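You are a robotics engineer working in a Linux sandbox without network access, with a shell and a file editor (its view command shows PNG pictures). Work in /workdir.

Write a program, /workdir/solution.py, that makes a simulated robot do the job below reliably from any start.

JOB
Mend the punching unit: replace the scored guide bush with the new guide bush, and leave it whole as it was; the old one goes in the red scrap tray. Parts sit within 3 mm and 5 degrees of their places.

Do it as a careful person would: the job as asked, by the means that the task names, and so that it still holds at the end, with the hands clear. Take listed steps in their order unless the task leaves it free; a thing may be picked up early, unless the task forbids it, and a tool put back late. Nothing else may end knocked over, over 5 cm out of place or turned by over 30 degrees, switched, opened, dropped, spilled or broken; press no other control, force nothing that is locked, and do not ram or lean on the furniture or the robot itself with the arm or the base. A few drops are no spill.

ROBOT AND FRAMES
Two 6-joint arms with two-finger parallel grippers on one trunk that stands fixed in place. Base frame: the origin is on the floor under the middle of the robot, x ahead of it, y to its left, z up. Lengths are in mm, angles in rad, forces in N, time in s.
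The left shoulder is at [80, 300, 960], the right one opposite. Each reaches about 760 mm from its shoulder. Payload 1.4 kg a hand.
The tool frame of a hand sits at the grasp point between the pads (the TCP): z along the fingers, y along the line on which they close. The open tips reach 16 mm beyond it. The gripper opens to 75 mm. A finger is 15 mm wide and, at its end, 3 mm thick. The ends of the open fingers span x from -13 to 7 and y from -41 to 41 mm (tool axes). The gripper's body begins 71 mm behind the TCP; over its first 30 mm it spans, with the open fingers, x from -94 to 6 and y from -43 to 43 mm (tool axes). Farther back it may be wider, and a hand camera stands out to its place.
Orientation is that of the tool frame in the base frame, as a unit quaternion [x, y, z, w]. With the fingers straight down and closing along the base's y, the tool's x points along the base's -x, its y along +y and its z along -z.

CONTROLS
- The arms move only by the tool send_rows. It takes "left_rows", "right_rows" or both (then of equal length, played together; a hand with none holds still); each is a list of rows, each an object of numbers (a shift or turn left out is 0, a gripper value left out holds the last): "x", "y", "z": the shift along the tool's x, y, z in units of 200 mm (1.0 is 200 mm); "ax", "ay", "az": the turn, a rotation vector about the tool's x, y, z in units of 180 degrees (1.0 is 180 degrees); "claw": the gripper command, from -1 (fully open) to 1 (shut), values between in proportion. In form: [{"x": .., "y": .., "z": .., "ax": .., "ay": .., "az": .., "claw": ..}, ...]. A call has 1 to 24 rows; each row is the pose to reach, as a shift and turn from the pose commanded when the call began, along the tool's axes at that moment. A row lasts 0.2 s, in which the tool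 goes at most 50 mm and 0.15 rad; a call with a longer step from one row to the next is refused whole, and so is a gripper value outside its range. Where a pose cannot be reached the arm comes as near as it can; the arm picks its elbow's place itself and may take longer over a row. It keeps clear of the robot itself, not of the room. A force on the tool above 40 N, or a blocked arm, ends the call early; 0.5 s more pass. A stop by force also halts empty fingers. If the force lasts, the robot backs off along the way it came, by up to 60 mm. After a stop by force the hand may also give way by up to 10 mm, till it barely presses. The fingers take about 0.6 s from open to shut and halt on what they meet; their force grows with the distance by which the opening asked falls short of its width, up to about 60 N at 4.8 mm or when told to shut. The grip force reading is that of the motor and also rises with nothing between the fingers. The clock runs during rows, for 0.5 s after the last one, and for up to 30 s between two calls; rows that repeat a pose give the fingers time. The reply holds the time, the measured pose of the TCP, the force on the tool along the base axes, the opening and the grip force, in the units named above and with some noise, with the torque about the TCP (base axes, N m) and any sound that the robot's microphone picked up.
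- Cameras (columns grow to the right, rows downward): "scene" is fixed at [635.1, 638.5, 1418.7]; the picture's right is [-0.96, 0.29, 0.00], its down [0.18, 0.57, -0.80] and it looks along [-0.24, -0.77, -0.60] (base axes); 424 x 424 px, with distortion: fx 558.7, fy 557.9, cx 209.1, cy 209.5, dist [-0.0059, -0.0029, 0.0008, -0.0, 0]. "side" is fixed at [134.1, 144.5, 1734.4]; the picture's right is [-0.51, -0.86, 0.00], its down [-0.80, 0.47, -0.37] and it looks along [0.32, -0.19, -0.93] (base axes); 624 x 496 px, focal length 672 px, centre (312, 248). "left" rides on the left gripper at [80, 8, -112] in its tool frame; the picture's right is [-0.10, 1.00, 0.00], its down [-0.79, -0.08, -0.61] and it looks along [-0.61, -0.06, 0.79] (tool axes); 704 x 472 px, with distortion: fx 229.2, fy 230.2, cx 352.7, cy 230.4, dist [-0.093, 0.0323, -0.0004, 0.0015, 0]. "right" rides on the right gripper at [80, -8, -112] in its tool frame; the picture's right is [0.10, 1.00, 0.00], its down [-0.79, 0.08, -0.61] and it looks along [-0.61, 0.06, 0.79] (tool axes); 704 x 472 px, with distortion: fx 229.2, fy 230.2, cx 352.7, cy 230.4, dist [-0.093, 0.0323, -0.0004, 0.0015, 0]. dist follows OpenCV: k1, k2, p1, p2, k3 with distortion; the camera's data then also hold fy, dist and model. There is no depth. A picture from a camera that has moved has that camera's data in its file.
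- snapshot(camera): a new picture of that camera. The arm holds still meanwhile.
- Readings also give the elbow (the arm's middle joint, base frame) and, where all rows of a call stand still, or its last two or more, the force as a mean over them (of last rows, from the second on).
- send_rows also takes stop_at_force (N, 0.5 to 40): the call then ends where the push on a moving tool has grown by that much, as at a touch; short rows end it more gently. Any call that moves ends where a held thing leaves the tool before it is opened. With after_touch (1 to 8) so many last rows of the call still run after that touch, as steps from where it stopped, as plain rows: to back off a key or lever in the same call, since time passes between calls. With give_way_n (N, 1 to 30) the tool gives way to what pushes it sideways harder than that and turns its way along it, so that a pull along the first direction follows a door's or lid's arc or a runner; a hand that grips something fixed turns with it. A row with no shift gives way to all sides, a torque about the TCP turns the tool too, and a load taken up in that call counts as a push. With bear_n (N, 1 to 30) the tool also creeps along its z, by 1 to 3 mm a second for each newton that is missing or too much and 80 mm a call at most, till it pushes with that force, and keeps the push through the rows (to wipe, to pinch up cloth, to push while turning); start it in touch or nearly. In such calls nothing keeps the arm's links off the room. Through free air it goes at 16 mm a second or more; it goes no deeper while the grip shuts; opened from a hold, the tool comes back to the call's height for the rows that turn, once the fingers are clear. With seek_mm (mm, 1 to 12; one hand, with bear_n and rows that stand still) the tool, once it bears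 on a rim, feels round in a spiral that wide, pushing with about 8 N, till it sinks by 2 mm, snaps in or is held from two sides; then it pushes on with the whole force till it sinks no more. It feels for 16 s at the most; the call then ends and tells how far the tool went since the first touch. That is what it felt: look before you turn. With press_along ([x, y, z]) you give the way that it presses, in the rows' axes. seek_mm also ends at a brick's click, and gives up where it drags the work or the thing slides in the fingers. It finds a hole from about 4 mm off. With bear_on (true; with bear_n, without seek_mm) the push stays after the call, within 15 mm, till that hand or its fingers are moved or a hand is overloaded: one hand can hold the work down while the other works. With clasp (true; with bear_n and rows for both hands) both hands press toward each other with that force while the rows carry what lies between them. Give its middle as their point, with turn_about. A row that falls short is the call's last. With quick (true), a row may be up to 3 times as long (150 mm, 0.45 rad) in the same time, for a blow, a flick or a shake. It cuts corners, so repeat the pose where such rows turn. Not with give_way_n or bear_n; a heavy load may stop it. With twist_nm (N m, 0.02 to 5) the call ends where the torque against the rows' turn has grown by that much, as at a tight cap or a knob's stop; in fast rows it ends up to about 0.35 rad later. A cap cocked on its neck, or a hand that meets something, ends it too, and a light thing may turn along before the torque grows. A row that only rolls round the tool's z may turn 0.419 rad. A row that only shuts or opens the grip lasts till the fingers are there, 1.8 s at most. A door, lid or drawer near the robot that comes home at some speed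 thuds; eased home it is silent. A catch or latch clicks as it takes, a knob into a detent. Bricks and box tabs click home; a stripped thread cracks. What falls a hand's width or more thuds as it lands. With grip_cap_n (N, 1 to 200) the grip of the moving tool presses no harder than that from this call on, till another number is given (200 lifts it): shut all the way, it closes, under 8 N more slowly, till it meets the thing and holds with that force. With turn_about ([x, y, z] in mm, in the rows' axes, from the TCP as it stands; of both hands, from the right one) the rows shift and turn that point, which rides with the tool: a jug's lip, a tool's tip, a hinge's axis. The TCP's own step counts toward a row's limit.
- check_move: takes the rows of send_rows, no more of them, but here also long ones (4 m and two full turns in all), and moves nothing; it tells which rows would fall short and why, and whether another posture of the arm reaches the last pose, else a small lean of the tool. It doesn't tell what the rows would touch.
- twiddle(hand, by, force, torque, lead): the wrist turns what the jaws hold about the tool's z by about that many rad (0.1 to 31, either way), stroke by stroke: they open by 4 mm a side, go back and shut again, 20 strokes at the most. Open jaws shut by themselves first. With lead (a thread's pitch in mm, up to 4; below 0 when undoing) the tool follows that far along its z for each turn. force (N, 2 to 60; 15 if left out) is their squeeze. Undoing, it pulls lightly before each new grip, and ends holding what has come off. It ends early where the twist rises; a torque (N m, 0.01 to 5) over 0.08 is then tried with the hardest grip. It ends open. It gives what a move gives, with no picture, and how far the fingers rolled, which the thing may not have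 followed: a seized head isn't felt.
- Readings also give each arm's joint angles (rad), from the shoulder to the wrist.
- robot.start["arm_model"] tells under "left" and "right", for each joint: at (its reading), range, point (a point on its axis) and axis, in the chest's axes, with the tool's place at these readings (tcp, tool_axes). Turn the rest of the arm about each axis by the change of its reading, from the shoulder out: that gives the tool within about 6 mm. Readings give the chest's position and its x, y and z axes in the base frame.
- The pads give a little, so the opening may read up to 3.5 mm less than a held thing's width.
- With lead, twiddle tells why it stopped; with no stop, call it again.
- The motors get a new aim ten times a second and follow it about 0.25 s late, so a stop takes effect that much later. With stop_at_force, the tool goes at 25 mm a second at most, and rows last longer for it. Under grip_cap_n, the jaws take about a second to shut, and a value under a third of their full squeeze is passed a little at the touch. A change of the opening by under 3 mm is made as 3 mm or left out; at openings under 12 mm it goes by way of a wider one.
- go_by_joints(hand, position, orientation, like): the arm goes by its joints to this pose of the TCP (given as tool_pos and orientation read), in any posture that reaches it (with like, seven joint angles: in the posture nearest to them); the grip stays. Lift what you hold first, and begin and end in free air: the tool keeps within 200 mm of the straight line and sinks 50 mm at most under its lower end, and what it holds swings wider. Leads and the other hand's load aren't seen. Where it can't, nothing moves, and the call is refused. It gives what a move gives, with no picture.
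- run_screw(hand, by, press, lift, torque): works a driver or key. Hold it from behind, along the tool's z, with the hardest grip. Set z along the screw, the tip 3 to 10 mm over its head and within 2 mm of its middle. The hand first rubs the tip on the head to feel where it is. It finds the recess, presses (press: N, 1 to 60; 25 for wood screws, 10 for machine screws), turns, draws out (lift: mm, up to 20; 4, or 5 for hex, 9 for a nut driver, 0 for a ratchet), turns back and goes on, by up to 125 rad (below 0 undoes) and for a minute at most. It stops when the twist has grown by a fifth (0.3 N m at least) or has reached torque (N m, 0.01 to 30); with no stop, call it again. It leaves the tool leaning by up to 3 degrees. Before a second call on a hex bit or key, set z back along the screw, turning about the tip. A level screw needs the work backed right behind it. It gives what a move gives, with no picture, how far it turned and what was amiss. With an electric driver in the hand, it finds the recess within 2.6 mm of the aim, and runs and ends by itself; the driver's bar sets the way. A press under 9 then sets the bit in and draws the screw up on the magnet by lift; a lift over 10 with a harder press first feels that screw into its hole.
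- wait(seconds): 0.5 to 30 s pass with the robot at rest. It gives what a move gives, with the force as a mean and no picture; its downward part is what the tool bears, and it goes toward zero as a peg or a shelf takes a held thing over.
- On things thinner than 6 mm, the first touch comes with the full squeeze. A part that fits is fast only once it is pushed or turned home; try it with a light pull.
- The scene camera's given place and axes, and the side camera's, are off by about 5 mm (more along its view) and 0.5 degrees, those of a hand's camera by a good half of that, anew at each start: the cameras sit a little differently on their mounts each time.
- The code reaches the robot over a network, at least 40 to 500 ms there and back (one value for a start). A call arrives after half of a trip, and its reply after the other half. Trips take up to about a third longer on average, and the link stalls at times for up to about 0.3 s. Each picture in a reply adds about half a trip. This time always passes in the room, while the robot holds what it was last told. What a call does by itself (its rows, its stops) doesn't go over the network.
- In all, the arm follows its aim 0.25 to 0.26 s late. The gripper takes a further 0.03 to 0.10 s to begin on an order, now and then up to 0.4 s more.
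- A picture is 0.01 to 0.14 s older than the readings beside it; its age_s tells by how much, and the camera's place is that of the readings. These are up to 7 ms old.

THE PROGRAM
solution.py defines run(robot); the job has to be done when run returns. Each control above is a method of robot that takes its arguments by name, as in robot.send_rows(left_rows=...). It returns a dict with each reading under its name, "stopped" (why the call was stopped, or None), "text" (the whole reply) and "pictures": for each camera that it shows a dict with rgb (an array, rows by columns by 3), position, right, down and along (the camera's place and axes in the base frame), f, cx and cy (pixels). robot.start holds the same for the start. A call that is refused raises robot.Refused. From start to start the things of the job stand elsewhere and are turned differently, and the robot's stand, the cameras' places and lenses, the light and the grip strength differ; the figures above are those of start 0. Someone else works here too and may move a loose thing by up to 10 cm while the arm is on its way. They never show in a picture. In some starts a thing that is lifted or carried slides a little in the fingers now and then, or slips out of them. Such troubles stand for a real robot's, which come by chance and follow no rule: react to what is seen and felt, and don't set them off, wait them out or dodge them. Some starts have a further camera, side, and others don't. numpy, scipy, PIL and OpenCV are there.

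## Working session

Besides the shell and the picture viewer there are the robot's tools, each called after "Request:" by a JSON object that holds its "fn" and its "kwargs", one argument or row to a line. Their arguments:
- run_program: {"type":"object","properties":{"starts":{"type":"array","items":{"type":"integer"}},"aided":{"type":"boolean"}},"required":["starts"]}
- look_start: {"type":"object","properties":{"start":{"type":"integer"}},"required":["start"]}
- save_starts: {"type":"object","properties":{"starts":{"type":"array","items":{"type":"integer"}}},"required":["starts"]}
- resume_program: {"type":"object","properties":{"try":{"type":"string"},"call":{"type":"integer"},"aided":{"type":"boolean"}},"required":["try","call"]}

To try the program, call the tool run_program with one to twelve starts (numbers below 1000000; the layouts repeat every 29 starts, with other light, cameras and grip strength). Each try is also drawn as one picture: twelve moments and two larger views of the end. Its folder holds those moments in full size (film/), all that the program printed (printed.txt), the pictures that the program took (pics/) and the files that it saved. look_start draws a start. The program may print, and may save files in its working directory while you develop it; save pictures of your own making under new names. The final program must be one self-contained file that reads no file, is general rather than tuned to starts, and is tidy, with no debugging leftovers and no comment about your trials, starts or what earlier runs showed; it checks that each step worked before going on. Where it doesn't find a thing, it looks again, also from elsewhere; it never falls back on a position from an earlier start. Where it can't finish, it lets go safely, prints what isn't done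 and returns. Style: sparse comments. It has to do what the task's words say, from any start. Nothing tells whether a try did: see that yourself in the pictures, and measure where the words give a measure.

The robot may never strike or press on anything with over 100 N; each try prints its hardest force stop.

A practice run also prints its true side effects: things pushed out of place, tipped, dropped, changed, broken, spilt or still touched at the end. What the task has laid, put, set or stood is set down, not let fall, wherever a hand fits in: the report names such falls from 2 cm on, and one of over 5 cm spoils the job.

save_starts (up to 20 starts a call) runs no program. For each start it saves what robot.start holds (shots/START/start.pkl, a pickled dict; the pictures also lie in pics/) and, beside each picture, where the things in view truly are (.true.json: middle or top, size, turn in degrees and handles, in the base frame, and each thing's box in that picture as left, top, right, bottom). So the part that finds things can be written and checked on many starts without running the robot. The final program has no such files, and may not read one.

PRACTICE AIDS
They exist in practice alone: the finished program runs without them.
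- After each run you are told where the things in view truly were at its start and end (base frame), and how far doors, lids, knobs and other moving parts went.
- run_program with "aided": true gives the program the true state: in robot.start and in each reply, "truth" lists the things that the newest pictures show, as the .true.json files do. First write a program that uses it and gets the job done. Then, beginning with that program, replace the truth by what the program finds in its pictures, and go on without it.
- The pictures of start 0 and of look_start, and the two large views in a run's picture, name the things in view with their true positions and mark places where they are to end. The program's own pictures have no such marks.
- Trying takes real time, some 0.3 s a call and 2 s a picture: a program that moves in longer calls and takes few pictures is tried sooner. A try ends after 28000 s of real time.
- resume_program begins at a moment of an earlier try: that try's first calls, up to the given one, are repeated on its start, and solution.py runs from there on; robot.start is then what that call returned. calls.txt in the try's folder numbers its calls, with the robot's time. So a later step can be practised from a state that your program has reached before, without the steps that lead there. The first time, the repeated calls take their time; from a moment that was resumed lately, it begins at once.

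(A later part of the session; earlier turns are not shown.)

```bash
cd /workdir && sed -n 800,1270p solution.py
```

```text
            n = int(max(norm(p1 - p0) / 36, norm(rotvec(R1 @ R0.T)) / 0.12)) + 1
            fine += [a + (b - a) * k / n for k in range(1, n + 1)]
        for i in range(0, len(fine), 24):
            p0, R0, _ = self.arm.forward(self.aim)
            rows = []
            for self.aim in fine[i:i + 24]:
                p, R, _ = self.arm.forward(self.aim)
                rows.append(dict(zip(("x", "y", "z", "ax", "ay", "az"), np.r_[(p - p0) @ R0 / 200, rotvec(R0.T @ R) / np.pi].tolist())))
                if gap is not None:
                    rows[-1]["claw"] = float(1 - gap / 37.5)
            reply = self.robot.send_rows(**{self.side + "_rows": rows})
            self.take(reply)
            stopped = reply["stopped"] or "out of reach" in reply["text"]
            if stopped:
                self.aim = self.goal = self.q
            if self.held and self.gap < self.held.width - 5:
                part = self.held
                part.p, self.held = self.foot(), None
                self.jaws(part.width + 20)
                raise Astray(f"the {part.name} slipped out of the fingers")
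            if stopped:
                return False
        return True

    def jaws(self, gap):
        return self.send([self.aim] * 3, gap)

    def lever(self, q):
        """How the joints move the held part's foot, or else the TCP."""
        _, R, J = self.arm.forward(q)
        return J[:3] + np.cross(J[3:].T, R @ self.held.in_p if self.held else np.zeros(3)).T

    def follow(self, poses, gap=None, gain=0.5):
        """Goes through poses, leading each joint by its friction; gain is the share of the miss that later aims make up for."""
        aims = []
        for pose in poses:
            q = self.arm.inverse(*self.to_read(*pose), self.goal)[0]
            self.lead, self.goal = np.clip(self.lead + 3 * (q - self.goal), -PLAY, PLAY), q
            aims.append(q + self.lead + self.trim)
        if not self.send(aims, gap):
            return False
        if norm(self.planned()[0] - self.pose()[0]) > 30:
            self.goal = self.q
            self.send([self.q])
            raise Missed("the hand was held off by something")
        # Base, elbow and wrist pitch stand in for the other joints, which would jump over small misses.
        miss, J = self.goal - self.q, self.lever(self.q)
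        small = np.clip(miss, -COARSE, COARSE)
        miss[[0, 2, 3]] += np.linalg.lstsq(J[:, [0, 2, 3]], J @ small, rcond=0.03)[0]
        self.trim = np.clip(self.trim + gain * (miss - small), -0.035, 0.035)
        return True

    def planned(self):
        return self.to_world(*self.arm.forward(self.goal)[:2])

    def move(self, p, R, step=4.0, gain=0.5):
        return self.follow(between(self.planned(), (p, R), step), gain=gain)

    def descend(self, p, R):
        """Comes down in short steps until the hand is truly at p's height."""
        for height in (6, 4, 2, 0.5, -1, -2.5, -4):
            if self.pose()[0][2] > p[2] + 1 and self.planned()[0][2] > p[2] + height:
                self.move(p + height * Z, R)

    def bear(self, p, R, force, rows=4):
        """Aims beyond a pose by so much that the soft joints push with this force there."""
        self.goal = self.arm.inverse(*self.to_read(p, R), self.goal)[0]
        way = np.linalg.solve(self.arm.forward(self.goal)[2], np.r_[Z * np.sign(force[2]), 0, 0, 0])
        self.lead = np.clip(10 * way, -PLAY, PLAY) * (0, 1, 1, 0, 0, 0)
        aim = self.goal + self.lead + self.trim + self.lever(self.goal).T @ turn(self.state[6]) @ force / STIFF
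        return self.send([self.aim + (aim - self.aim) * k / rows for k in range(1, rows + 1)])

    def relax(self):
        self.bear(*self.pose(), np.zeros(3), 2)

    def foot(self):
        p, R = self.pose()
        return p + R @ self.held.in_p

    def upright_pitch(self):
        return np.arctan2(-self.held.in_R[0, 2], -self.held.in_R[2, 2])

    def carry_pose(self, base, heading):
        """The pose in which the held part stands upright at base."""
        R = lean(heading, self.upright_pitch())
        R = rot(np.cross(R @ self.held.in_R[:, 2], Z)) @ R
        return base - R @ self.held.in_p, R

    def floor(self, p, R, margin):
        """The lowest height of the TCP over p at which hand and load stay clear of everything."""
        P = hand_points(self.gap)
        if self.held:
            P = np.vstack([P, self.held.shape.hull @ self.held.in_R.T + self.held.in_p])
        P = P @ R.T + p * (1, 1, 0)
        heights = [-P[:, 2].min()]
        for thing in self.things:
            if thing is not self.held and thing.p is not None:
                heights += list(thing.top() - P[thing.aside(P) < margin, 2])
        return max(heights) + margin

    def path(self, *stops):
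        """Poses through the stops, raised over everything in the way."""
        margin = 18 + min(10 * norm(rotvec(stops[-1][1] @ stops[0][1].T)) ** 2, 20)
        poses = [stops[0]] + [pose for pair in zip(stops, stops[1:]) for pose in between(*pair, 20)]
        floors = np.array([self.floor(*pose, margin) for pose in poses])
        z = np.array([max(floors[max(k - 2, 0):k + 3].max(), p[2]) for k, (p, _) in enumerate(poses)])
        z = np.minimum(np.maximum.accumulate(z), np.maximum.accumulate(z[::-1])[::-1])
        return [(vec(*p[:2], h), R) for (p, R), h in zip(poses + poses[-1:], np.r_[z, max(floors[-1], poses[-1][0][2])])]

    def low_path(self, start, end):
        """The way on which the held part hangs least high over the bench: straight, or round the near side."""
        def exposure(poses):
            feet = np.array([p + R @ self.held.in_p for p, R in poses])
            return norm(np.diff(feet, axis=0)) @ (feet[1:, 2] + 20)

        best = self.path(start, end)
        (p0, R0), (p1, R1) = start, end
        for share, x in product((0.15, 0.5, 0.85), (-66, -90)):
            via = vec(x, p0[1] + share * (p1[1] - p0[1]), min(p0[2], p1[2])), rot(share * rotvec(R1 @ R0.T)) @ R0
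            poses = self.path(start, via, end)
            if exposure(poses) < 0.9 * exposure(best) and all(self.reaches(*pose) for pose in poses[1:-2]):
                best = poses
        return best

    def travel(self, p, R, gap=None):
        """Goes to p, or to the lowest clear place above it."""
        for _ in range(2):
            poses = (self.low_path if self.held else self.path)(self.pose(), (p, R))
            if poses[0][0][2] > self.pose()[0][2] + 6:
                self.rise(poses[0][0][2] - self.pose()[0][2])
            poses = [(a, self.eased(a, A)) for a, A in poses[1:]]
            if self.follow([pose for pair in zip([self.pose()] + poses, poses) for pose in between(*pair, 12 if self.held else 30)], gap):
                return
            self.rise(40)
        raise Missed("the arm was stopped on its way")

    def rise(self, height):
        p, R = self.pose()
        with suppress(Missed):
            R = self.eased(p + height * Z, R)
        self.move(p + height * Z, R, 8)

    def stand_by(self, swing, pitch):
        """Goes up and back to a post before the shoulder, turned outward by swing."""
        swing *= np.sign(self.shoulder[1])
        post = self.shoulder * (1, 1, 0) + turn(swing) @ vec(230, 0, 1050), lean(swing, pitch)
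        up = vec(*self.p[:2], max(self.p[2], 1020)), self.R
        poses = between((self.p, self.R), up, 30) + between(up, post, 30)
        self.follow([self.to_world(*pose) for pose in poses], None if self.held else 75)

    def hider(self, pic, but=None):
        def hidden(P):
            out = behind_hand(pic.eye, (P - pic.tcp) @ pic.axes, self.gap)
            for thing in self.things:
                if thing is not but and thing.p is not None:
                    out |= thing.hides(pic.t, P)
            return out
        return hidden

    def place(self, pic, state):
        pic.tcp, pic.axes = self.to_world(*pic.read, state)
        pic.R, pic.t = pic.axes @ pic.tilt, pic.tcp + pic.axes @ pic.eye
        if self.held:
            self.held.R, self.held.p = pic.axes @ self.held.in_R, pic.tcp + pic.axes @ self.held.in_p
        return pic.tcp, pic.axes

    def snapshot(self):
        raw = self.robot.snapshot(camera=self.side)
        pic = Picture(raw["pictures"][self.side])
        R = pic.R @ self.cam_R.T
        pic.read = pic.t - R @ self.cam_t, R
        if self.gap > 74 and self.mount_looks < 5:
            self.calibrate(pic)
        pic.tilt, pic.eye = self.mount.R.T @ self.cam_R, self.mount.R.T @ (self.cam_t - self.mount.p)
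        self.place(pic, self.state)
        return pic

    def look(self):
        """A picture, placed in the world by the frame's edges in it."""
        pic = self.snapshot()
        (p0, R0), self.last_look = self.last_look, pic.read
        moved = norm(pic.read[0] - p0) + 250 * norm(rotvec(pic.read[1] @ R0.T)) ** 2
        self.doubt += np.diag(np.r_[[1.2 + 0.02 * moved] * 3, rad([0.15 + 0.004 * moved] * 3), 0.001, 0.1, 0.1, 0] ** 2)
        steps = np.diag([1e-2] * 3 + [1e-4] * 4 + [1e-2] * 3)
        near = [self.place(pic, self.state + h) for h in steps]
        tcp, axes = self.place(pic, self.state)
        H = -np.column_stack([np.r_[a - tcp, rotvec(A @ axes.T)] / h.sum() for (a, A), h in zip(near, steps)])
        cov, hidden = H @ self.doubt @ H.T, self.hider(pic, self.things[0])

        def sound(fit):
            surprise = fit.x @ np.linalg.solve(cov, fit.x)
            return fit.share > (0.62 if surprise < 50 else 0.76) and fit.count > (30 if norm(fit.x[:3]) < 24 else 160)

        fits = [fit_pose(pic, frame_outline, I3, np.zeros(3), cov, tcp, hidden, (7, 4, 2, 2))]
        if fits[0].share < 0.88:
            fits += [fit_pose(pic, frame_outline, I3, np.zeros(3), cov, tcp, hidden, (8, 5, 3, 2, 2), np.r_[p - tcp + R @ tcp, rotvec(R)])
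                     for R, p in seek_frame(pic, hidden)]
        fit = max(fits, key=lambda fit: (sound(fit), fit.count))
        pic.placed = sound(fit)
        if pic.placed:
            gain = self.doubt @ H.T @ np.linalg.inv(cov)
            true_p, true_R = tcp - fit.R.T @ fit.x[:3], fit.R.T @ axes
            for _ in range(3):
                a, A = self.place(pic, self.state)
                self.state = self.state - gain @ np.r_[true_p - a, rotvec(true_R @ A.T)]
            self.doubt = self.doubt - gain @ (cov - fit.cov) @ gain.T
        self.place(pic, self.state)
        return pic


SEAT, SPIGOT, BORE, MOUTH = vec(0, 0, 44), vec(0, 0, 92), vec(0, 0, 46), vec(0, 0, 99)
# Places to put a part aside: on the frame, or on the bench before it.
SITES = [vec(0, y, TOP) for y in (105, 118, 80, 55)] + [vec(-80, y, 0) for y in (60, 0, 120)]
CLEARING = vec(-56, -15, 0)
OUTLOOKS = [vec(x, y, 0) for x, y in ((0, 0), (30, -150), (0, 150), (110, 50), (-80, -60), (0, -230), (0, 300))]
AREAS = [vec(x, y, 0) for x, y in ((-40, 50), (-20, -150), (-20, 230), (90, 50))]
# Where the pads meet the waist of a part that lies.
PAD = vec(-1, 0, 7)
WRIST = np.array([45 * R[0] + vec(x, 0, z) for x, z in ((-40, -166), (0, -240)) for R in yaws(45)])
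# With the fingers pitched up farther than this, the camera looks over the frame.
STEEP = rad(62)
COMPASS = np.column_stack([R[0] for R in yaws(15)])


def grip_pose(shape, base, heading, pitch):
    R = lean(heading, pitch)
    x = 7 if shape is FLAT_COLLAR else 1 + 4 * np.sin(pitch)
    return base + Z * (shape.level + (7 - x) * np.sin(pitch)) - R @ vec(x, 0, 16), R


def in_unit(part):
    return part.upright() and norm(part.p[:2]) < 3


def is_aside(part):
    return part.upright() and norm(part.p[:2]) > 45


def is_home(part):
    return norm(part.p - part.home) < 0.1


def before_nose(p):
    """Whether p is on the bench so near the frame's nose that the fingers can't get round a collar there."""
    return p[2] < 5 and abs(p[0]) < HALF + 20 and NOSE - 45 < p[1] < NOSE


class Finder:
    """Keeps track of where everything is."""

    def __init__(self, robot):
        self.frame, self.block, self.tray = Thing("frame", FRAME), Thing("tool block", BLOCK), Thing("scrap tray", TRAY)
        self.old, self.new = Thing("scored bush", OLD_BUSH, SEAT, DARK), Thing("new bush", NEW_BUSH, SEAT, YELLOW)
        self.spring, self.punch = Thing("spring", SPRING, SPIGOT, RED), Thing("punch", PUNCH, BORE, DARK + GREY)
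        # The collar has a place of its own only while it is off the punch.
        self.collar = Thing("collar", RING, SPIGOT + SPRING.high * Z, GREY)
        self.things = [self.frame, self.block, self.tray, self.old, self.new, self.spring, self.punch, self.collar]
        self.frame.p, self.old.p, self.spring.p, self.punch.p = np.zeros(3), SEAT, SPIGOT, BORE
        self.hands = [Hand(robot, side, self.things) for side in ("left", "right")]
        # After a failure, grips are chosen with more caution and varied by chance.
        self.hand, self.failures, self.chance = None, 0, np.random.default_rng(0)

    def others(self, part):
        return [thing for thing in self.things if thing is not part and thing.p is not None]

    def ground(self, P, part, margin=0):
        """The height of whatever lies under each point, the part itself left out."""
        return np.max([(thing.aside(P) < margin) * (TRAY_FLOOR if thing is self.tray else thing.top())
                       for thing in self.others(part)], 0)

    def find_unit(self):
        for pitch, swing in ((25, 0), (40, 0), (25, 25), (25, -25), (10, 0)):
            sightings = []
            for hand in [self.hand] if self.hand else self.hands:
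                hand.stand_by(rad(swing), rad(pitch))
            for hand in [self.hand] if self.hand else self.hands:
                pic = hand.snapshot()
                hand.place(pic, np.zeros(10))
                fit = seek_unit(pic, lambda P: behind_hand(pic.eye, (P - pic.tcp) @ pic.axes, hand.gap))
                if fit:
                    middle = pic.on_level(pic.project(fit.p + fit.R @ (60 * Z)), BENCH + 60)[0]
                    sightings.append((fit.count * fit.share, bearing(fit.R[:, 0]), *middle[:2], BENCH))
            if sightings:
                place = vec(*max(sightings)[1:])
                self.hand = self.hand or min(self.hands, key=lambda hand: norm(hand.shoulder - place[1:]))
                self.hand.settle(place)
                return
        raise Trouble("the punching unit was not found")

    def view(self, target, short=140, height=290, swing=0):
        hand = self.hand
        heading = hand.heading(target) + rad(swing)
        short = min(short, norm(hand.outward(target)) - 200)
        hand.travel(target * (1, 1, 0) + turn(heading) @ vec(-short, 0, height), lean(heading, rad(15)))
        return hand.look()

    def look(self):
        """A look; if the frame should be in sight and isn't, it is sought from higher up and then all over the bench."""
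        hand = self.hand
        pic = hand.look()
        if not pic.placed and self.frame.aside(pic.tcp) < 25 and pitch_of(pic.axes) < STEEP:
            pose = hand.planned()
            if not self.view(np.zeros(3)).placed:
                self.find_unit()
                self.view(np.zeros(3))
            hand.travel(*pose)
            pic = hand.look()
        return pic

    def spot(self, thing, pic, reach=15, centre=None):
        fit = seek(pic, thing, thing.p if centre is None else centre, reach, self.hand.hider(pic, thing))
        if fit:
            sight = unit(fit.p - pic.t)
            # A nearly level view tells little about distance.
            guessed = sight * (1, 1, 0) * (sight @ (fit.p - thing.p)) if centre is None and sight[2] > -0.33 else 0
            thing.R, thing.p = fit.R, fit.p - guessed
        return fit is not None

    def find(self, *things):
        """Looks from one place after another until all these things are seen standing on the bench."""
        targets, missing = [thing.p for thing in things if thing.p is not None], list(things)
        for target in targets + OUTLOOKS:
            with suppress(Missed):
                pic = self.view(target)
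                if pic.placed:
                    missing = [thing for thing in missing if not self.spot(thing, pic, 320, vec(0, 120 if thing is self.tray else -40, 0))]
            if not missing:
                return
        raise Trouble("not found: " + ", ".join(thing.name for thing in missing))

    def sees(self, part, pic):
        """Whether the part is about where it was, as far as the picture can tell."""
        hand, hidden = self.hand, self.hand.hider(pic, part)
        if in_unit(part):
            return pic.placed
        if pic.placed and (self.spot(part, pic, 15 if part.p[2] < 1 else 6) or hidden(part.hull()).mean() > 0.6):
            return True
        # With little of the frame in sight, the part's size tells how high the hand is.
        fit = seek(pic, part, part.p, 15, hidden, 5)
        if fit:
            hand.state[2] -= 0.7 * (fit.p[2] - part.p[2]) * (abs(fit.p[2] - part.p[2]) > 2.5)
            hand.place(pic, hand.state)
        return self.spot(part, pic)

    def head_lift(self, pic):
        """How far the punch's head stands above its collar."""
        punch = self.punch
        return slid(pic, HEAD, punch.R, punch.p + 90 * punch.R[:, 2], (-2, 22))

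    def check(self, part):
        """Makes sure that the part has stayed as it was left."""
        pic = self.hand.look()
        if in_unit(part):
            there = abs(self.head_lift(pic) if part is self.punch else slid(pic, part.shape, I3, part.p, (-8, 20), self.hand.hider(pic, part))) < 2.5
        else:
            there = self.spot(part, pic, 6)
        if not there:
            raise Astray(f"the {part.name} has not stayed in its place")

    def views(self, target, part):
        for swing, short in ((0, 40), (-55, 40), (55, 40), (25, 110), (-25, 110), (-85, 70), (85, 70)):
            with suppress(Missed):
                pic = self.view(target, short, 190, swing)
                if pic.placed:
                    yield pic, self.hand.hider(pic, part)

    def search(self, part, shape):
        """(R, p, views) for a part that fell or was moved, however it lies. Each area is looked at from three sides."""
        holes, most, place = part.home + np.arange(0, 56, 2)[:, None] * Z, 1.18, None
        for target in [part.waist() * (1, 1, 0)] + AREAS:
            views = list(islice(self.views(target, part), 3)) if most < 1.4 else []
            if views:
                merit, R, p = seek_fallen(views, shape, part.hue, target, lambda P: self.ground(P, part, -2), holes)
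                if part is self.punch and seek_collar(views, R, p)[2]:
                    merit += 0.2
                if merit > most:
                    most, place = merit, (R, p, views)
        if place is None:
            raise Trouble(f"the {part.name} was not found again")
        return place

    def recover(self, part):
        if part is self.punch:
            self.recover_punch()
            return
        R, p, views = self.search(part, part.whole)
        if part is self.spring:
            # Its ends look alike; what topples points away from where it stood.
            away = unit((p + 17 * R[:, 2] - part.waist()) * (1, 1, 0))
            if R[:, 2] @ (part.R[:, 2] + away / 2 + 2 * abs(R[2, 2]) * Z) < 0:
                R, p = R @ rot(X * np.pi), p + SPRING.high * R[:, 2]
        if R[2, 2] > 0.99:
            pic, R, level = views[-1][0], I3, self.ground(p, part, -2)
            if norm(p - part.home) < 3:
                p = part.home
            elif norm(p[:2]) > 10 and abs(p[2] - level) < 9:
                p = pic.on_level(pic.project(p), level)[0]
        part.R, part.p = R, p

    def recover_punch(self):
        punch, collar = self.punch, self.collar
        last, collar.p = punch.p if collar.p is None else collar.p, None
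        R, p, views = self.search(punch, BARE_PUNCH)
        punch.shape, (punch.R, punch.p, offset) = BARE_PUNCH, seek_collar(views, R, p)
        level = self.ground(punch.p, punch, -2)
        seat = punch.p + (level - punch.p[2]) * punch.R[:, 2]
        punch.whole = BARE_PUNCH if offset is None or punch.upright() and before_nose(seat) else PUNCH
        if not punch.upright():
            punch.shape = BARE_PUNCH if offset is None else punch_shape(offset)
            if punch.waist()[2] < punch.shape.radius + 8:
                pic, waist = views[-1][0], punch.waist()
                punch.p = punch.p + pic.on_level(pic.project(waist), punch.shape.radius)[0] - waist
        elif punch.whole is PUNCH and norm(punch.p - BORE) < 4:
            punch.shape, punch.R, punch.p = PUNCH, I3, BORE
        elif punch.whole is PUNCH:
            punch.shape, punch.R, punch.p = COLLAR if level > punch.p[2] + 15 else FLAT_COLLAR, I3, vec(*seat[:2], level)
        if offset is None:
            tip, punch.p, collar.p = punch.p, None, last
            self.recover(collar)
            punch.p = tip
        elif punch.whole is BARE_PUNCH:
            punch.p = collar.p = seat * (1, 1, 0)


class Grip:
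    """A way to take a part: across its axis at a distance from its foot, by its two ends, or askew."""

    def __init__(self, part, heading, pitch, at=None, width=None, skew=0):
        self.part, self.heading, self.pitch, self.skew = part, heading + skew, pitch, skew
        self.at, self.width = at or part.shape.waist, width or 2 * part.shape.radius
        self.by_ends = width == part.shape.high
        self.slack = 20 * min(abs(skew), 0.75)
        self.opening = self.width + (22 if part.upright() else 16) + self.slack

    def pose(self):
        part = self.part
        if part.upright():
            return grip_pose(part.shape, part.base(), self.heading, self.pitch)
        way = np.cross(part.R[:, 2], Z) if self.by_ends else part.R[:, 2]
        R = lean(bearing(way * (way @ turn(self.heading)[:, 0])) + self.skew, self.pitch)
        return part.p + self.at * part.R[:, 2] - R @ PAD, R


class Handler(Finder):
    """Grips, carries and sets down the parts."""

    def overhang(self, P):
        """How far the points stand out beyond the arm and the things on the bench, where there may be a wall."""
        free = [(thing.hull() @ COMPASS).max(0) + (65 if thing.home is None else 15) for thing in self.others(None)]
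        free.append(100 - self.hand.outward(np.zeros(3)) @ COMPASS)
        return max(0, ((P @ COMPASS).max(0) - np.max(free, 0)).max())

    def strain(self, part, p, R, lift, opening):
        """The cost of a pose for the open hand: little room round it, or no reach there or higher up."""
        if not (self.hand.reaches(p, R) and self.hand.reaches(p + lift * Z, R)):
            return 1000
        P = hand_points(opening) @ R.T + p
        low = P[:, 2].min()
        room = min([15, low + 10] + [thing.gap_to(P).min() for thing in self.others(part) if thing.top() > low + 1])
        blind = unit(vec(0, 40, 50) - p - R @ self.hand.cam_t) @ R @ self.hand.cam_R[:, 2] < 0.5
        caution = 0.03 * self.overhang(np.vstack([P, WRIST @ R.T + p])) ** 2 + 15 * blind + self.chance.uniform(0, 12)
        return 0.3 * (15 - room) ** 2 + 20 * max(0, 1 - room) + self.failures * caution

    def unseen(self, part, P, p, R):
        """The share of the part's points that other things hide from the hand in this pose."""
        return np.any([thing.hides(p + R @ self.hand.cam_t + 10 * Z, P) for thing in self.others(part)], 0).mean()

    def best_way(self, part, shape, base, lift, pitch):
        """(cost, heading) for holding the part upright at base."""
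        ways = []
        for swing in range(-60, 61, 15):
```

```bash
cd /workdir && sed -n 1270,1760p solution.py
```

```text
        for swing in range(-60, 61, 15):
            heading = self.hand.heading(base) + rad(swing)
            p, R = grip_pose(shape, base, heading, pitch)
            edges = shape.rims[::6, :3] + base
            hidden = self.unseen(part, edges[edges[:, 2] > p[2] - 45], p, R)
            ways.append((self.strain(part, p, R, lift, 2 * shape.radius + 22) + 0.15 * abs(swing) + 25 * hidden, heading))
        return min(ways)

    def free_sites(self, part, radius):
        return [site for site in SITES if self.ground(site, part, radius + 4) < site[2] + 1]

    def free_site(self, part):
        return (self.free_sites(part, part.shape.radius) + SITES)[0]

    def close_in(self, grip):
        """Brings the open fingers down round the part, by sight. A miss that repeats is allowed for."""
        hand, part, axes = self.hand, grip.part, turn(grip.heading)
        miss, drift, held_up, trim = Z, np.zeros(3), 0, hand.trim
        for k in range(5):
            R = grip.pose()[1]
            if miss[2] > 0 or norm(miss[:2] / (2.2, 2.8)) > 1:
                hand.move(grip.pose()[0] + drift + 14 * Z, R)
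                if not self.sees(part, hand.look()):
                    raise Astray(f"the {part.name} is not where it was")
                hand.move(grip.pose()[0] + drift + 9 * Z, R)
            hand.descend(grip.pose()[0] + drift, R)
            pic = hand.look()
            self.sees(part, pic)
            miss = (grip.pose()[0] - pic.tcp) @ axes
            if miss[2] < -4.5:
                held_up, hand.trim = held_up + 1, trim
            if held_up > 1 or norm(miss / ((2.4, 3, 2.2) if part.upright() else (3, 4, 4))) < 1:
                break
            if k:
                drift = np.clip(drift + 0.7 * axes @ miss, (-5, -5, 0), (5, 5, 0))
        if norm(miss / ((3.5, 4, 3) if part.upright() else (6, 6, 9))) > 1:
            raise Missed(f"the fingers did not get round the {part.name}")

    def grasp(self, grip):
        hand, part, planned = self.hand, grip.part, grip.part.p
        hand.travel(*grip.pose(), grip.opening)
        if not self.sees(part, self.look()):
            raise Astray(f"the {part.name} is not where it was")
        if norm(part.p - planned) > 12:
            raise Missed(f"the {part.name} has moved")
        self.close_in(grip)
        hand.jaws(0)
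        if abs(hand.gap + 1 - grip.width) > 2.5 + grip.slack:
            hand.jaws(grip.opening)
            raise Astray(f"the {part.name} could not be gripped")
        # The jaws centre the part and square it up.
        pic = hand.look()
        middle, axis = (part.p + grip.at * part.R[:, 2] - pic.tcp) @ pic.axes * (1, 0, 1), part.R[:, 2] @ pic.axes
        part.in_R = rot(-X * np.pi / 2 * np.sign(axis[1]) if grip.by_ends else Y * np.arctan2(axis[0], axis[2]))
        if grip.skew:
            part.in_R = pic.axes.T @ part.R
        part.in_p = middle - (part.whole.waist - part.shape.waist + grip.at) * part.in_R[:, 2]
        part.shape, part.width, hand.held = part.whole, min(hand.gap, grip.width), part
        hand.place(pic, hand.state)

    def pick(self, part, goal, lift, liked):
        """Grips a standing part with a lean that also suits the goal."""
        if self.hand.held:
            return
        plans = []
        # Only a steep grip keeps the gripper clear of a punch that stands full height in its collar.
        for pitch in rad((45, 48) if part.shape is FLAT_COLLAR else np.arange(10, 46, 4)):
            cost, heading = self.best_way(part, part.shape, part.base(), lift, pitch)
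            cost += self.best_way(part, part.whole, goal, lift if goal[2] > 10 or part is self.punch else 5, pitch)[0]
            plans.append((cost + 0.4 * abs(np.degrees(pitch) - liked), heading, pitch))
        self.grasp(Grip(part, *min(plans)[1:]))

    def way_to(self, base, lift):
        part = self.hand.held
        return self.best_way(part, part.shape, base, lift, self.hand.upright_pitch())[1]

    def watch(self):
        """A look that also finds how the held part sits in the fingers."""
        hand, part = self.hand, self.hand.held
        pic = self.look() if hand.foot()[2] > self.ground(hand.foot(), part) + 15 else hand.look()
        hidden = hand.hider(pic, part)
        fit = fit_pose(pic, part.shape.outline, part.R, part.p, spread((2, 2, 0.1), (0.5, 0.5, 0.01)), None, hidden)
        fit.R = part.R
        doubtful = fit.share < 0.66 or norm(fit.p - part.p) > 2.4
        if doubtful or part is self.punch:
            other = seek_slid(pic, part, hidden)
            fit = other if other.share - fit.share > (-0.02 if doubtful else 0.04) else fit
        if fit.share > 0.6:
            part.in_R, part.in_p = pic.axes.T @ fit.R, pic.axes.T @ (fit.p - pic.tcp)
            hand.place(pic, hand.state)
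        return pic

    def carry(self, base, heading, gain=0.5):
        hand = self.hand
        R = hand.eased(*hand.carry_pose(base, heading))
        hand.move(base - R @ hand.held.in_p, R, gain=gain)

    def lift(self):
        """Draws the held part straight up until it is clear of what it stood in."""
        hand = self.hand
        base, heading = hand.foot(), heading_of(hand.planned()[1])
        height = max(self.ground(base, hand.held, 8) + 17, base[2] + 5)
        for z in np.linspace(base[2], height, int((height - base[2]) / 30) + 2)[1:]:
            self.carry(vec(*base[:2], z), heading)
        self.watch()

    def bring(self, base, heading, holder=None):
        """Carries the part to 12 mm above base, which is given from the holder's place if there is one."""
        hand = self.hand
        for _ in range(3):
            hand.travel(*hand.carry_pose(base + (holder.p if holder else 0), heading))
            pic = self.watch()
            if holder and not self.spot(holder, pic):
                (self.recover if holder is self.collar else self.find)(holder)
                continue
            goal = base + (holder.p if holder else 0)
            self.carry(goal + 16 * Z, heading)
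            self.carry(goal + 12 * Z, heading)
            return goal
        raise Trouble(f"the {holder.name} was lost from sight")

    def set_down(self, p, R):
        """Lowers the hand to about this pose, until the part bears on what is under it, and lets go."""
        hand = self.hand
        hand.move(p + 4 * Z, R)
        for _ in range(8):
            z = hand.pose()[0][2]
            hand.bear(vec(*p[:2], z), R, -2.2 * Z, 3)
            if hand.pose()[0][2] > z - 0.8 and z < p[2] + 3:
                break
        self.release()

    def stand(self, base, heading):
        part = self.hand.held
        self.set_down(*self.hand.carry_pose(base, heading))
        part.R, part.p = I3, vec(*part.p[:2], base[2])

    def release(self):
        hand, part = self.hand, self.hand.held
        hand.look()
        hand.relax()
        hand.held = None
        hand.jaws(min(part.width + 23, 75))

    def put_aside(self, site):
        heading = self.way_to(site, 40)
        self.stand(self.bring(site, heading), heading)

    def park(self, part, site):
        self.pick(part, site, 35, 20)
        self.lift()
        self.put_aside(site)

    def fallen_grips(self, part):
        """Yields the grips on a part that lies or leans, each with a cost and the way (1, -1 or 0) that its axis runs."""
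        shape, axis = part.shape, part.R[:, 2]
        for way, pitch in product((1, -1), rad(np.arange(-45, 64, 6))):
            heading, cost = bearing(way * axis), 40 * (pitch - 0.25) ** 2
            yield Grip(part, heading, pitch), cost, way
            if part.home is SEAT and lean(heading, pitch)[:, 2] @ axis > 0.2:
                yield Grip(part, heading, pitch, 10, 24), cost + 20, way
            if part is not self.punch and abs(axis[2]) < 0.25:
                yield Grip(part, heading + np.pi / 2, pitch, shape.high / 2, shape.high), cost + 30, 0
                for skew in rad(np.arange(-78, 79, 12)):
                    if 0 < pitch < 0.7 and (part is self.spring or abs(skew) < 0.8):
                        yield Grip(part, heading, pitch, skew=skew), cost + 80 + 30 * abs(skew), 0

    def prospect(self, part, site, towards):
        """What it would cost to stand the part up if it lay at the site with this bearing in degrees."""
        grips = ((0, -27), (0, -9), (180, 51))[:1 if part is self.punch else 3]
        turns = [lean(rad(towards + back), rad(pitch)) for back, pitch in grips]
        return min([300] + [self.strain(part, site + part.shape.radius * Z - R @ PAD, R, 30, 52) for R in turns])

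    def pick_fallen(self, part, ends):
        """Grips a fallen part so that the hand can put it at one of the ends (site, tilt, cost); gives that site and the tool's axes."""
        hand, plans = self.hand, []
        prospect = cache(lambda site, towards: self.prospect(part, vec(*site), towards))
        for grip, first, way in self.fallen_grips(part):
            first += self.strain(part, *grip.pose(), 30, grip.opening) + 60 * self.unseen(part, part.hull(), *grip.pose())
            swung = (grip.heading - hand.heading(part.p) + np.pi) % (2 * np.pi) - np.pi
            for (site, tilt, cost), swing in product(ends, rad(np.arange(-105, 106, 15))):
                end, heading = grip.pitch + way * (np.arccos(part.R[2, 2]) - tilt), hand.heading(site) + swing
                # A hanging punch can only be seen, and so be threaded, with the camera under the hand and above the tip.
                suits = way > 0 and end < STEEP if part is self.punch and not tilt else way or tilt == part.whole.lying
                if suits and first < 1000 and -1.1 < end < 1.6 and abs(swing - swung) < 2.6:
                    towards = round(np.degrees(bearing(part.R[:, 2]) + heading - grip.heading) / 15) * 15 % 360
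                    cost += prospect(tuple(site), towards) if tilt > 1 and part is not self.old else 8 * abs(swing)
                    plans.append((first + cost + 12 * end ** 2 + 5 * abs(swing - swung), grip, site, tilt, lean(heading, end)))
        best = 900, None
        for cost, grip, site, tilt, R in sorted(plans, key=lambda plan: plan[0]):
            if cost < best[0]:
                at = part.whole.waist - part.shape.waist + grip.at
                p = site + Z * ((at * Z - part.whole.hull) @ rot(Y * tilt)[2]).max() - R @ PAD
                cost += self.strain(part, p, R, 105 if part is self.punch and not tilt else 30, grip.opening)
                best = (cost, (grip, site, R)) if cost < best[0] else best
        if best[1] is None:
            raise Trouble(f"the {part.name} lies where it can't be gripped")
        grip, site, R = best[1]
        self.grasp(grip)
        return site, R

    def lay(self, site, R):
        """Sets the held part down over the site with the tool turned to R, and sees how it has come to rest."""
        hand, part = self.hand, self.hand.held

        def pose():
            hull = (part.shape.hull @ part.in_R.T + part.in_p) @ R.T
            return site - vec(*hull.mean(0)[:2], hull[:, 2].min()), R

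        if pitch_of(R) > STEEP:
            with suppress(Missed):
                hand.travel(pose()[0] - 45 * turn(heading_of(R)) @ X, lean(heading_of(R), STEEP - 0.1))
                hand.look()
        hand.travel(*pose())
        self.watch()
        hand.move(pose()[0] + 12 * Z, R)
        hand.look()
        self.set_down(*pose())
        hand.rise(part.shape.high)
        self.recover(part)


class Job(Handler):
    def __init__(self, robot):
        super().__init__(robot)
        self.steps = {"take out the punch and its collar": (self.punch, self.park_punch, self.is_parked),
                      "take off the spring": (self.spring, self.park_spring, is_aside),
                      "put the scored bush in the scrap tray": (self.old, self.scrap_old, self.is_scrapped),
                      "fit the new bush": (self.new, self.fit_new, is_home),
                      "put back the spring": (self.spring, self.refit_spring, is_home),
                      "put back the punch and its collar": (self.punch, self.refit_punch, is_home)}

    def is_parked(self, punch):
        safe = punch.shape is COLLAR or punch.whole is PUNCH and not punch.upright()
        return safe and self.frame.aside(punch.waist()) > 30

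    def is_scrapped(self, part):
        return self.tray.aside(part.waist()) < -8 and part.waist()[2] < 55

    def rub(self, mouth, heading, depth, firming):
        """Slides the part lightly to and fro on the rim, along the jaws' line where the grip is stiff, until it is in by depth."""
        hand, axes = self.hand, turn(heading)
        self.carry(mouth + 6 * Z, heading)
        self.watch()
        for height in (4, 2, 0):
            self.carry(mouth + height * Z, heading, 0.5 if height else 0)
        hand.bear(*hand.carry_pose(mouth, heading), -1.8 * Z, 2)
        strokes, outward = {1: 1.5, -1: 1.5}, 0.0
        for k in range(44):
            out, _, z = (hand.foot() - mouth) @ axes
            way, sunk = (-1) ** k, max(0, -z - depth + 2.2)
            if z < -depth or abs(out) > 7 or k > 23 and not sunk:
                break
            lane = 0 if sunk else -(1.2 + k / 12) * np.sin(0.4 * k)
            outward = 0.7 * outward if sunk else np.clip(outward + 0.1 * (lane - out), -1.2, 1.2)
            force = axes @ vec(outward + 0.12 * lane, way * strokes[way], -1.8 - 0.8 * sunk - min(firming * k, 4))
            hand.bear(*hand.carry_pose(mouth + z * Z, heading), force)
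            swing = way * (hand.foot() - mouth) @ axes[:, 1]
            strokes[way] = np.clip(strokes[way] + np.clip(0.16 * (4 - swing), -1, 0.5), 0.5, 3.5)
        return z < 1.8 - depth

    def wring(self, height, angle, pace, force, most):
        """Twists the part to and fro in the seat under a growing pull or push until its foot is at this height."""
        hand, way = self.hand, np.sign(force)
        heading, force, heights = heading_of(hand.planned()[1]), abs(force), []
        for k in range(80):
            z = hand.foot()[2]
            heights.append(way * z)
            if way * (z - height) > 0 or k > 30 and heights[-1] < heights[-16] + 1:
                break
            hand.bear(*hand.carry_pose(z * Z, heading + rad(angle) * (-1) ** k), way * force * Z, 6)
            force = np.clip(force + np.clip(0.6 * (pace - way * (hand.foot()[2] - z)), -4, 1.5), 3, most)
            if k % 4 == 3:
                hand.look()
        return way * (z - height) > 0

    def insert(self, part, mouth, inset, depth, firming):
        hand = self.hand
        self.pick(part, part.home, 50, 18)
        heading = self.way_to(part.home, 50)
        entered = in_unit(part) and part.p[2] < mouth[2] - depth
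        # A steep grip gets one try; then the part is put aside, where it can be gripped better.
        for out in (0, -1.8, 1.5, -0.8, -3, 2.5) if hand.upright_pitch() < rad(31) else (0,):
            if not entered:
                hand.relax()
                self.lift()
                self.bring(mouth, heading)
                entered = self.rub(mouth + turn(heading) @ X * (out - inset), heading, depth, firming)
        if not entered:
            hand.relax()
            self.lift()
            self.put_aside(self.free_site(part))
            raise Missed(f"the {part.name} would not go in")
        home = self.wring(part.home[2] + 1.5, 8, 3, -4, 24)
        hand.bear(*hand.carry_pose(part.home, heading), -14 * Z)
        self.release()
        part.R, part.p = I3, part.home
        if not home:
            raise Astray(f"the {part.name} would not go home")

    def thread(self, mouth, heading, holder=None):
        """Dips the hanging punch at one spot after another until its tip enters the hole."""
        hand, punch = self.hand, self.punch
        for k in range(4 if holder else 14):
            spot = mouth + turn(2.4 * k) @ X * 0.6 * np.sqrt(k)
            self.carry(spot + 8 * Z, heading, 0.25)
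            self.carry(spot + 6 * Z, heading)
            pic = self.watch() if holder else hand.look()
            if holder and self.spot(holder, pic, 4):
                shift = (holder.p - mouth) * (1, 1, 0)
                spot, mouth = spot + shift, mouth + shift
            for height in (4, 2, 0, -2, -7):
                self.carry(spot + height * Z, heading, 0.5 if height > 0 else 0)
            if punch.whole is BARE_PUNCH:
                if hand.foot()[2] < mouth[2] - 4:
                    return True
            elif self.tip_depth(mouth) > 1.8:
                self.carry(vec(*punch.p[:2], mouth[2] - 15), heading, 0)
                if self.tip_depth(mouth) > 6:
                    return True
            self.carry(spot + 12 * Z, heading, 0.25)
        return False

    def tip_depth(self, mouth):
        lift = self.head_lift(self.hand.look())
        return mouth[2] - self.punch.p[2] - lift

    def lower_collar(self, base, heading):
        hand = self.hand
        for z in np.linspace(hand.foot()[2], base[2] + 8, 4)[1:]:
            self.carry(vec(*base[:2], z), heading, 0.3)
        hand.look()
        self.stand(base, heading)

    def park_punch(self):
        punch, block = self.punch, self.block
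        self.pick(punch, block.p - 50 * Z, 105, 20)
        self.lift()
        for _ in range(5):
            heading = self.way_to(block.p - 50 * Z, 105)
            if self.thread(self.bring(BLOCK.high * Z, heading, block), heading, block):
                self.lower_collar(block.p - 50 * Z, heading)
                punch.shape, punch.p = COLLAR, block.p + BLOCK.high * Z
                return
        raise Trouble("the punch would not go into the tool block")

    def park_spring(self):
        self.park(self.spring, self.free_site(self.spring))

    def scrap_old(self):
        hand, old, tray = self.hand, self.old, self.tray
        inward = tray.R.T @ turn(hand.heading(tray.p)) @ -X
        spot = tray.R @ np.clip(60 * inward, (-30, -18, 0), (30, 18, 0)) + TRAY_FLOOR * Z
        self.pick(old, tray.p + spot, 60, 14)
        if in_unit(old) and not self.wring(TOP + 2, 19, 1.5, 5, 14):
            self.release()
            raise Astray("the scored bush would not come out")
        hand.relax()
        self.lift()
        heading = self.way_to(tray.p + spot, 5)
        self.stand(self.bring(spot, heading, tray), heading)

    def fit_new(self):
        self.insert(self.new, TOP * Z, 0, 7, 0)

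    def refit_spring(self):
        self.insert(self.spring, MOUTH, 1, 4, 0.2)

    def refit_punch(self):
        self.pick(self.punch, BORE, 105, 20)
        self.lift()
        hand, heading, top = self.hand, self.way_to(BORE, 105), self.spring.top()
        # The camera tells least about the tip's place along the heading.
        for out in (0, -2.5, 2.5, 0):
            self.bring(top * Z, heading)
            self.watch()
            hand.descend(*hand.carry_pose((top + 2) * Z, heading))
            self.carry(MOUTH + 14 * Z, heading)
            if self.thread(MOUTH + turn(heading) @ X * out, heading):
                self.lower_collar(BORE, heading)
                self.punch.p = BORE
                return
            self.lift()
        raise Trouble("the punch would not go into the bush")

    def rejoin(self):
        """Puts the bare punch's tip in the collar, and draws the collar with it to where the fingers can get at it."""
        hand, punch, collar, new = self.hand, self.punch, self.collar, self.new
        route = [collar.p]
        if before_nose(collar.p):
            route += [vec(-50, collar.p[1], 0), CLEARING]
            if not hand.held and new.upright() and norm(new.p - CLEARING + 20 * X) < 65:
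                self.park(new, max(self.free_sites(new, 18), key=lambda site: site[1] - site[2]))
        apart = norm(punch.p - collar.p) > 8
        self.pick(punch, collar.p, 90, 20)
        heading = heading_of(hand.planned()[1])
        if apart:
            self.lift()
            heading = self.way_to(collar.p, 90)
            if not any(self.thread(self.bring(RING.high * Z, heading, collar), heading, collar) for _ in range(4)):
                raise Trouble("the punch would not go into its collar")
        route[0], collar.p = hand.foot() * (1, 1, 0), None
        for a, b in zip(route, route[1:]):
            for spot in np.linspace(a, b, int(norm(b - a) / 20) + 2):
                self.carry(spot + 3 * Z, heading)
                hand.look()
        self.stand(route[-1], heading)
        punch.shape, punch.whole = FLAT_COLLAR, PUNCH

    def raise_fallen(self, part):
        """Stands up a part that lies, or else lays it down where that can be done. The scored bush may lie in the tray."""
        shape = part.whole
        ends = [(site, shape.lying, 200) for site in self.free_sites(part, shape.high * 0.8) if site[2] == 0]
        if part is self.old:
            self.find(self.tray)
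            ends = [(self.tray.p + TRAY_FLOOR * Z, tilt, cost) for tilt, cost in ((0, 0), (shape.lying, 0), (2, 60))]
        elif part is self.punch:
            ends.append((BORE if shape is PUNCH else self.collar.p, 0, 0))
        else:
            ends += [(site, rad(tilt), 2 * tilt) for site in self.free_sites(part, shape.radius) for tilt in (0, 8)]
        site, R = self.pick_fallen(part, ends)
        if part is self.punch and site is ends[-1][0]:
            self.hand.travel(*self.hand.carry_pose(vec(-60, part.p[1] / 4, 0), heading_of(R)))
            self.watch()
        else:
            self.lay(site, R)

    def see_to(self, part, step, done):
        """Repeats a step, and finds and picks up the part if it went astray, until it is seen where it belongs."""
        for attempt in range(12):
            self.failures = min(attempt, 3)
            upright = part.R[2, 2] > 0.8 if self.hand.held else part.upright()
            try:
                if upright and part.whole is BARE_PUNCH:
                    self.rejoin()
                elif upright:
                    step()
                    self.check(part)
                elif self.hand.held:
                    self.lay(vec(*part.waist()[:2], self.ground(part.waist(), part, -2)), self.hand.planned()[1])
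                else:
                    self.raise_fallen(part)
            except (Missed, Astray) as failure:
                if isinstance(failure, Astray):
                    self.recover(part)
            if done(part) and not self.hand.held:
                return
        raise Trouble(f"the {part.name} could not be put in its place")

    def let_go(self):
        """Sets down what is still held and takes the hand clear."""
        hand = self.hand
        with suppress(Trouble):
            if hand and hand.held:
                hand.relax()
                self.lift()
                part, hole = hand.held, self.block.p + self.block.R @ X * WIDE_HOLE
                self.put_aside(hole + Z * (-50 if part.whole is PUNCH else 6) if part is self.punch else self.free_site(part))
        with suppress(Trouble):
            if hand:
                hand.held = None
                hand.jaws(min(hand.gap + 20, 75))
                hand.rise(60)

    def work(self):
        self.find_unit()
        self.find(self.new, self.block, self.tray)
        for name, (part, step, done) in list(self.steps.items()):
            try:
                self.see_to(part, step, done)
                del self.steps[name]
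            except Trouble as trouble:
                # The unit can still be mended if the scored bush is lost once it is out.
                if part is not self.old or in_unit(part):
                    raise
                print("Trouble:", trouble)
                self.let_go()
        self.view(np.zeros(3))


def run(robot):
    job = Job(robot)
    try:
        job.work()
    except (Trouble, robot.Refused) as trouble:
        print("Trouble:", trouble)
        job.let_go()
    if job.steps:
        print("Not done:", "; ".join(job.steps))
```

```bash
cd /workdir && cat > dev/gaps.py <<'E'
import sys,glob
for d in sys.argv[1:]:
    rows=[l.split() for l in open(d+'/calls.txt')]
    t=[float(r[1]) for r in rows]
    print(d[-8:], len(rows), [(int(r[0]), round(b-a)) for r,a,b in zip(rows[1:],t,t[1:]) if b-a>9])
E
python3 dev/gaps.py runs/061*; cat dev/fin.py; ls runs/061_start149/pics | wc -l; ls runs/061_start149/pics | head
```

```text
start146 313 [(4, 14), (5, 11), (7, 10)]
start147 304 [(4, 17), (5, 15), (7, 11)]
start148 291 [(4, 15), (5, 16), (7, 12)]
start149 352 [(4, 13), (5, 14), (7, 12)]
start150 339 [(4, 14), (5, 14), (7, 10)]
start151 287 [(4, 18), (5, 17), (7, 12)]
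start152 283 [(4, 10), (5, 15), (7, 11)]
start153 276 [(4, 13), (5, 13), (7, 12)]
start154 361 [(4, 18), (5, 32), (7, 10)]
start155 340 [(4, 17), (5, 15), (7, 10), (156, 34), (188, 34)]
# sheet of crops from a final-build run: fin.py RUN side x0,y0,x1,y1 snapshot-indices...
import sys,cv2,glob,numpy as np
run,side=sys.argv[1:3]; x0,y0,x1,y1=map(int,sys.argv[3].split(',')); ims=[]
F=sorted([f for f in glob.glob(f'/workdir/runs/{run}/pics/*.png') if '/000_' not in f],key=lambda f:int(f.split('/')[-1].split('_')[0]))
C=[l.split()[0] for l in open(f'/workdir/runs/{run}/calls.txt') if 'snapshot' in l]
for c in sys.argv[4:]:
    im=cv2.imread(F[int(c)]).astype(float)[::-1,::-1][y0:y1,x0:x1]
    im=(255*(im/np.percentile(im,99.5)).clip(0,1)**.8).astype(np.uint8); k=400/max(im.shape[:2]); im=cv2.resize(im,None,fx=k,fy=k,interpolation=cv2.INTER_CUBIC)
    cv2.putText(im,f'{c} c{C[int(c)]}',(4,16),0,.5,(0,255,255),1); ims.append(im)
n=min(4,len(ims))
while len(ims)%n: ims.append(ims[0]*0)
cv2.imwrite('/tmp/v.png',np.vstack([np.hstack(ims[i:i+n]) for i in range(0,len(ims),n)]))
158
000_left.json
000_left.png
000_right.json
000_right.png
000_scene.json
000_scene.png
000_side.json
000_side.png
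004_left.json
004_left.png
```

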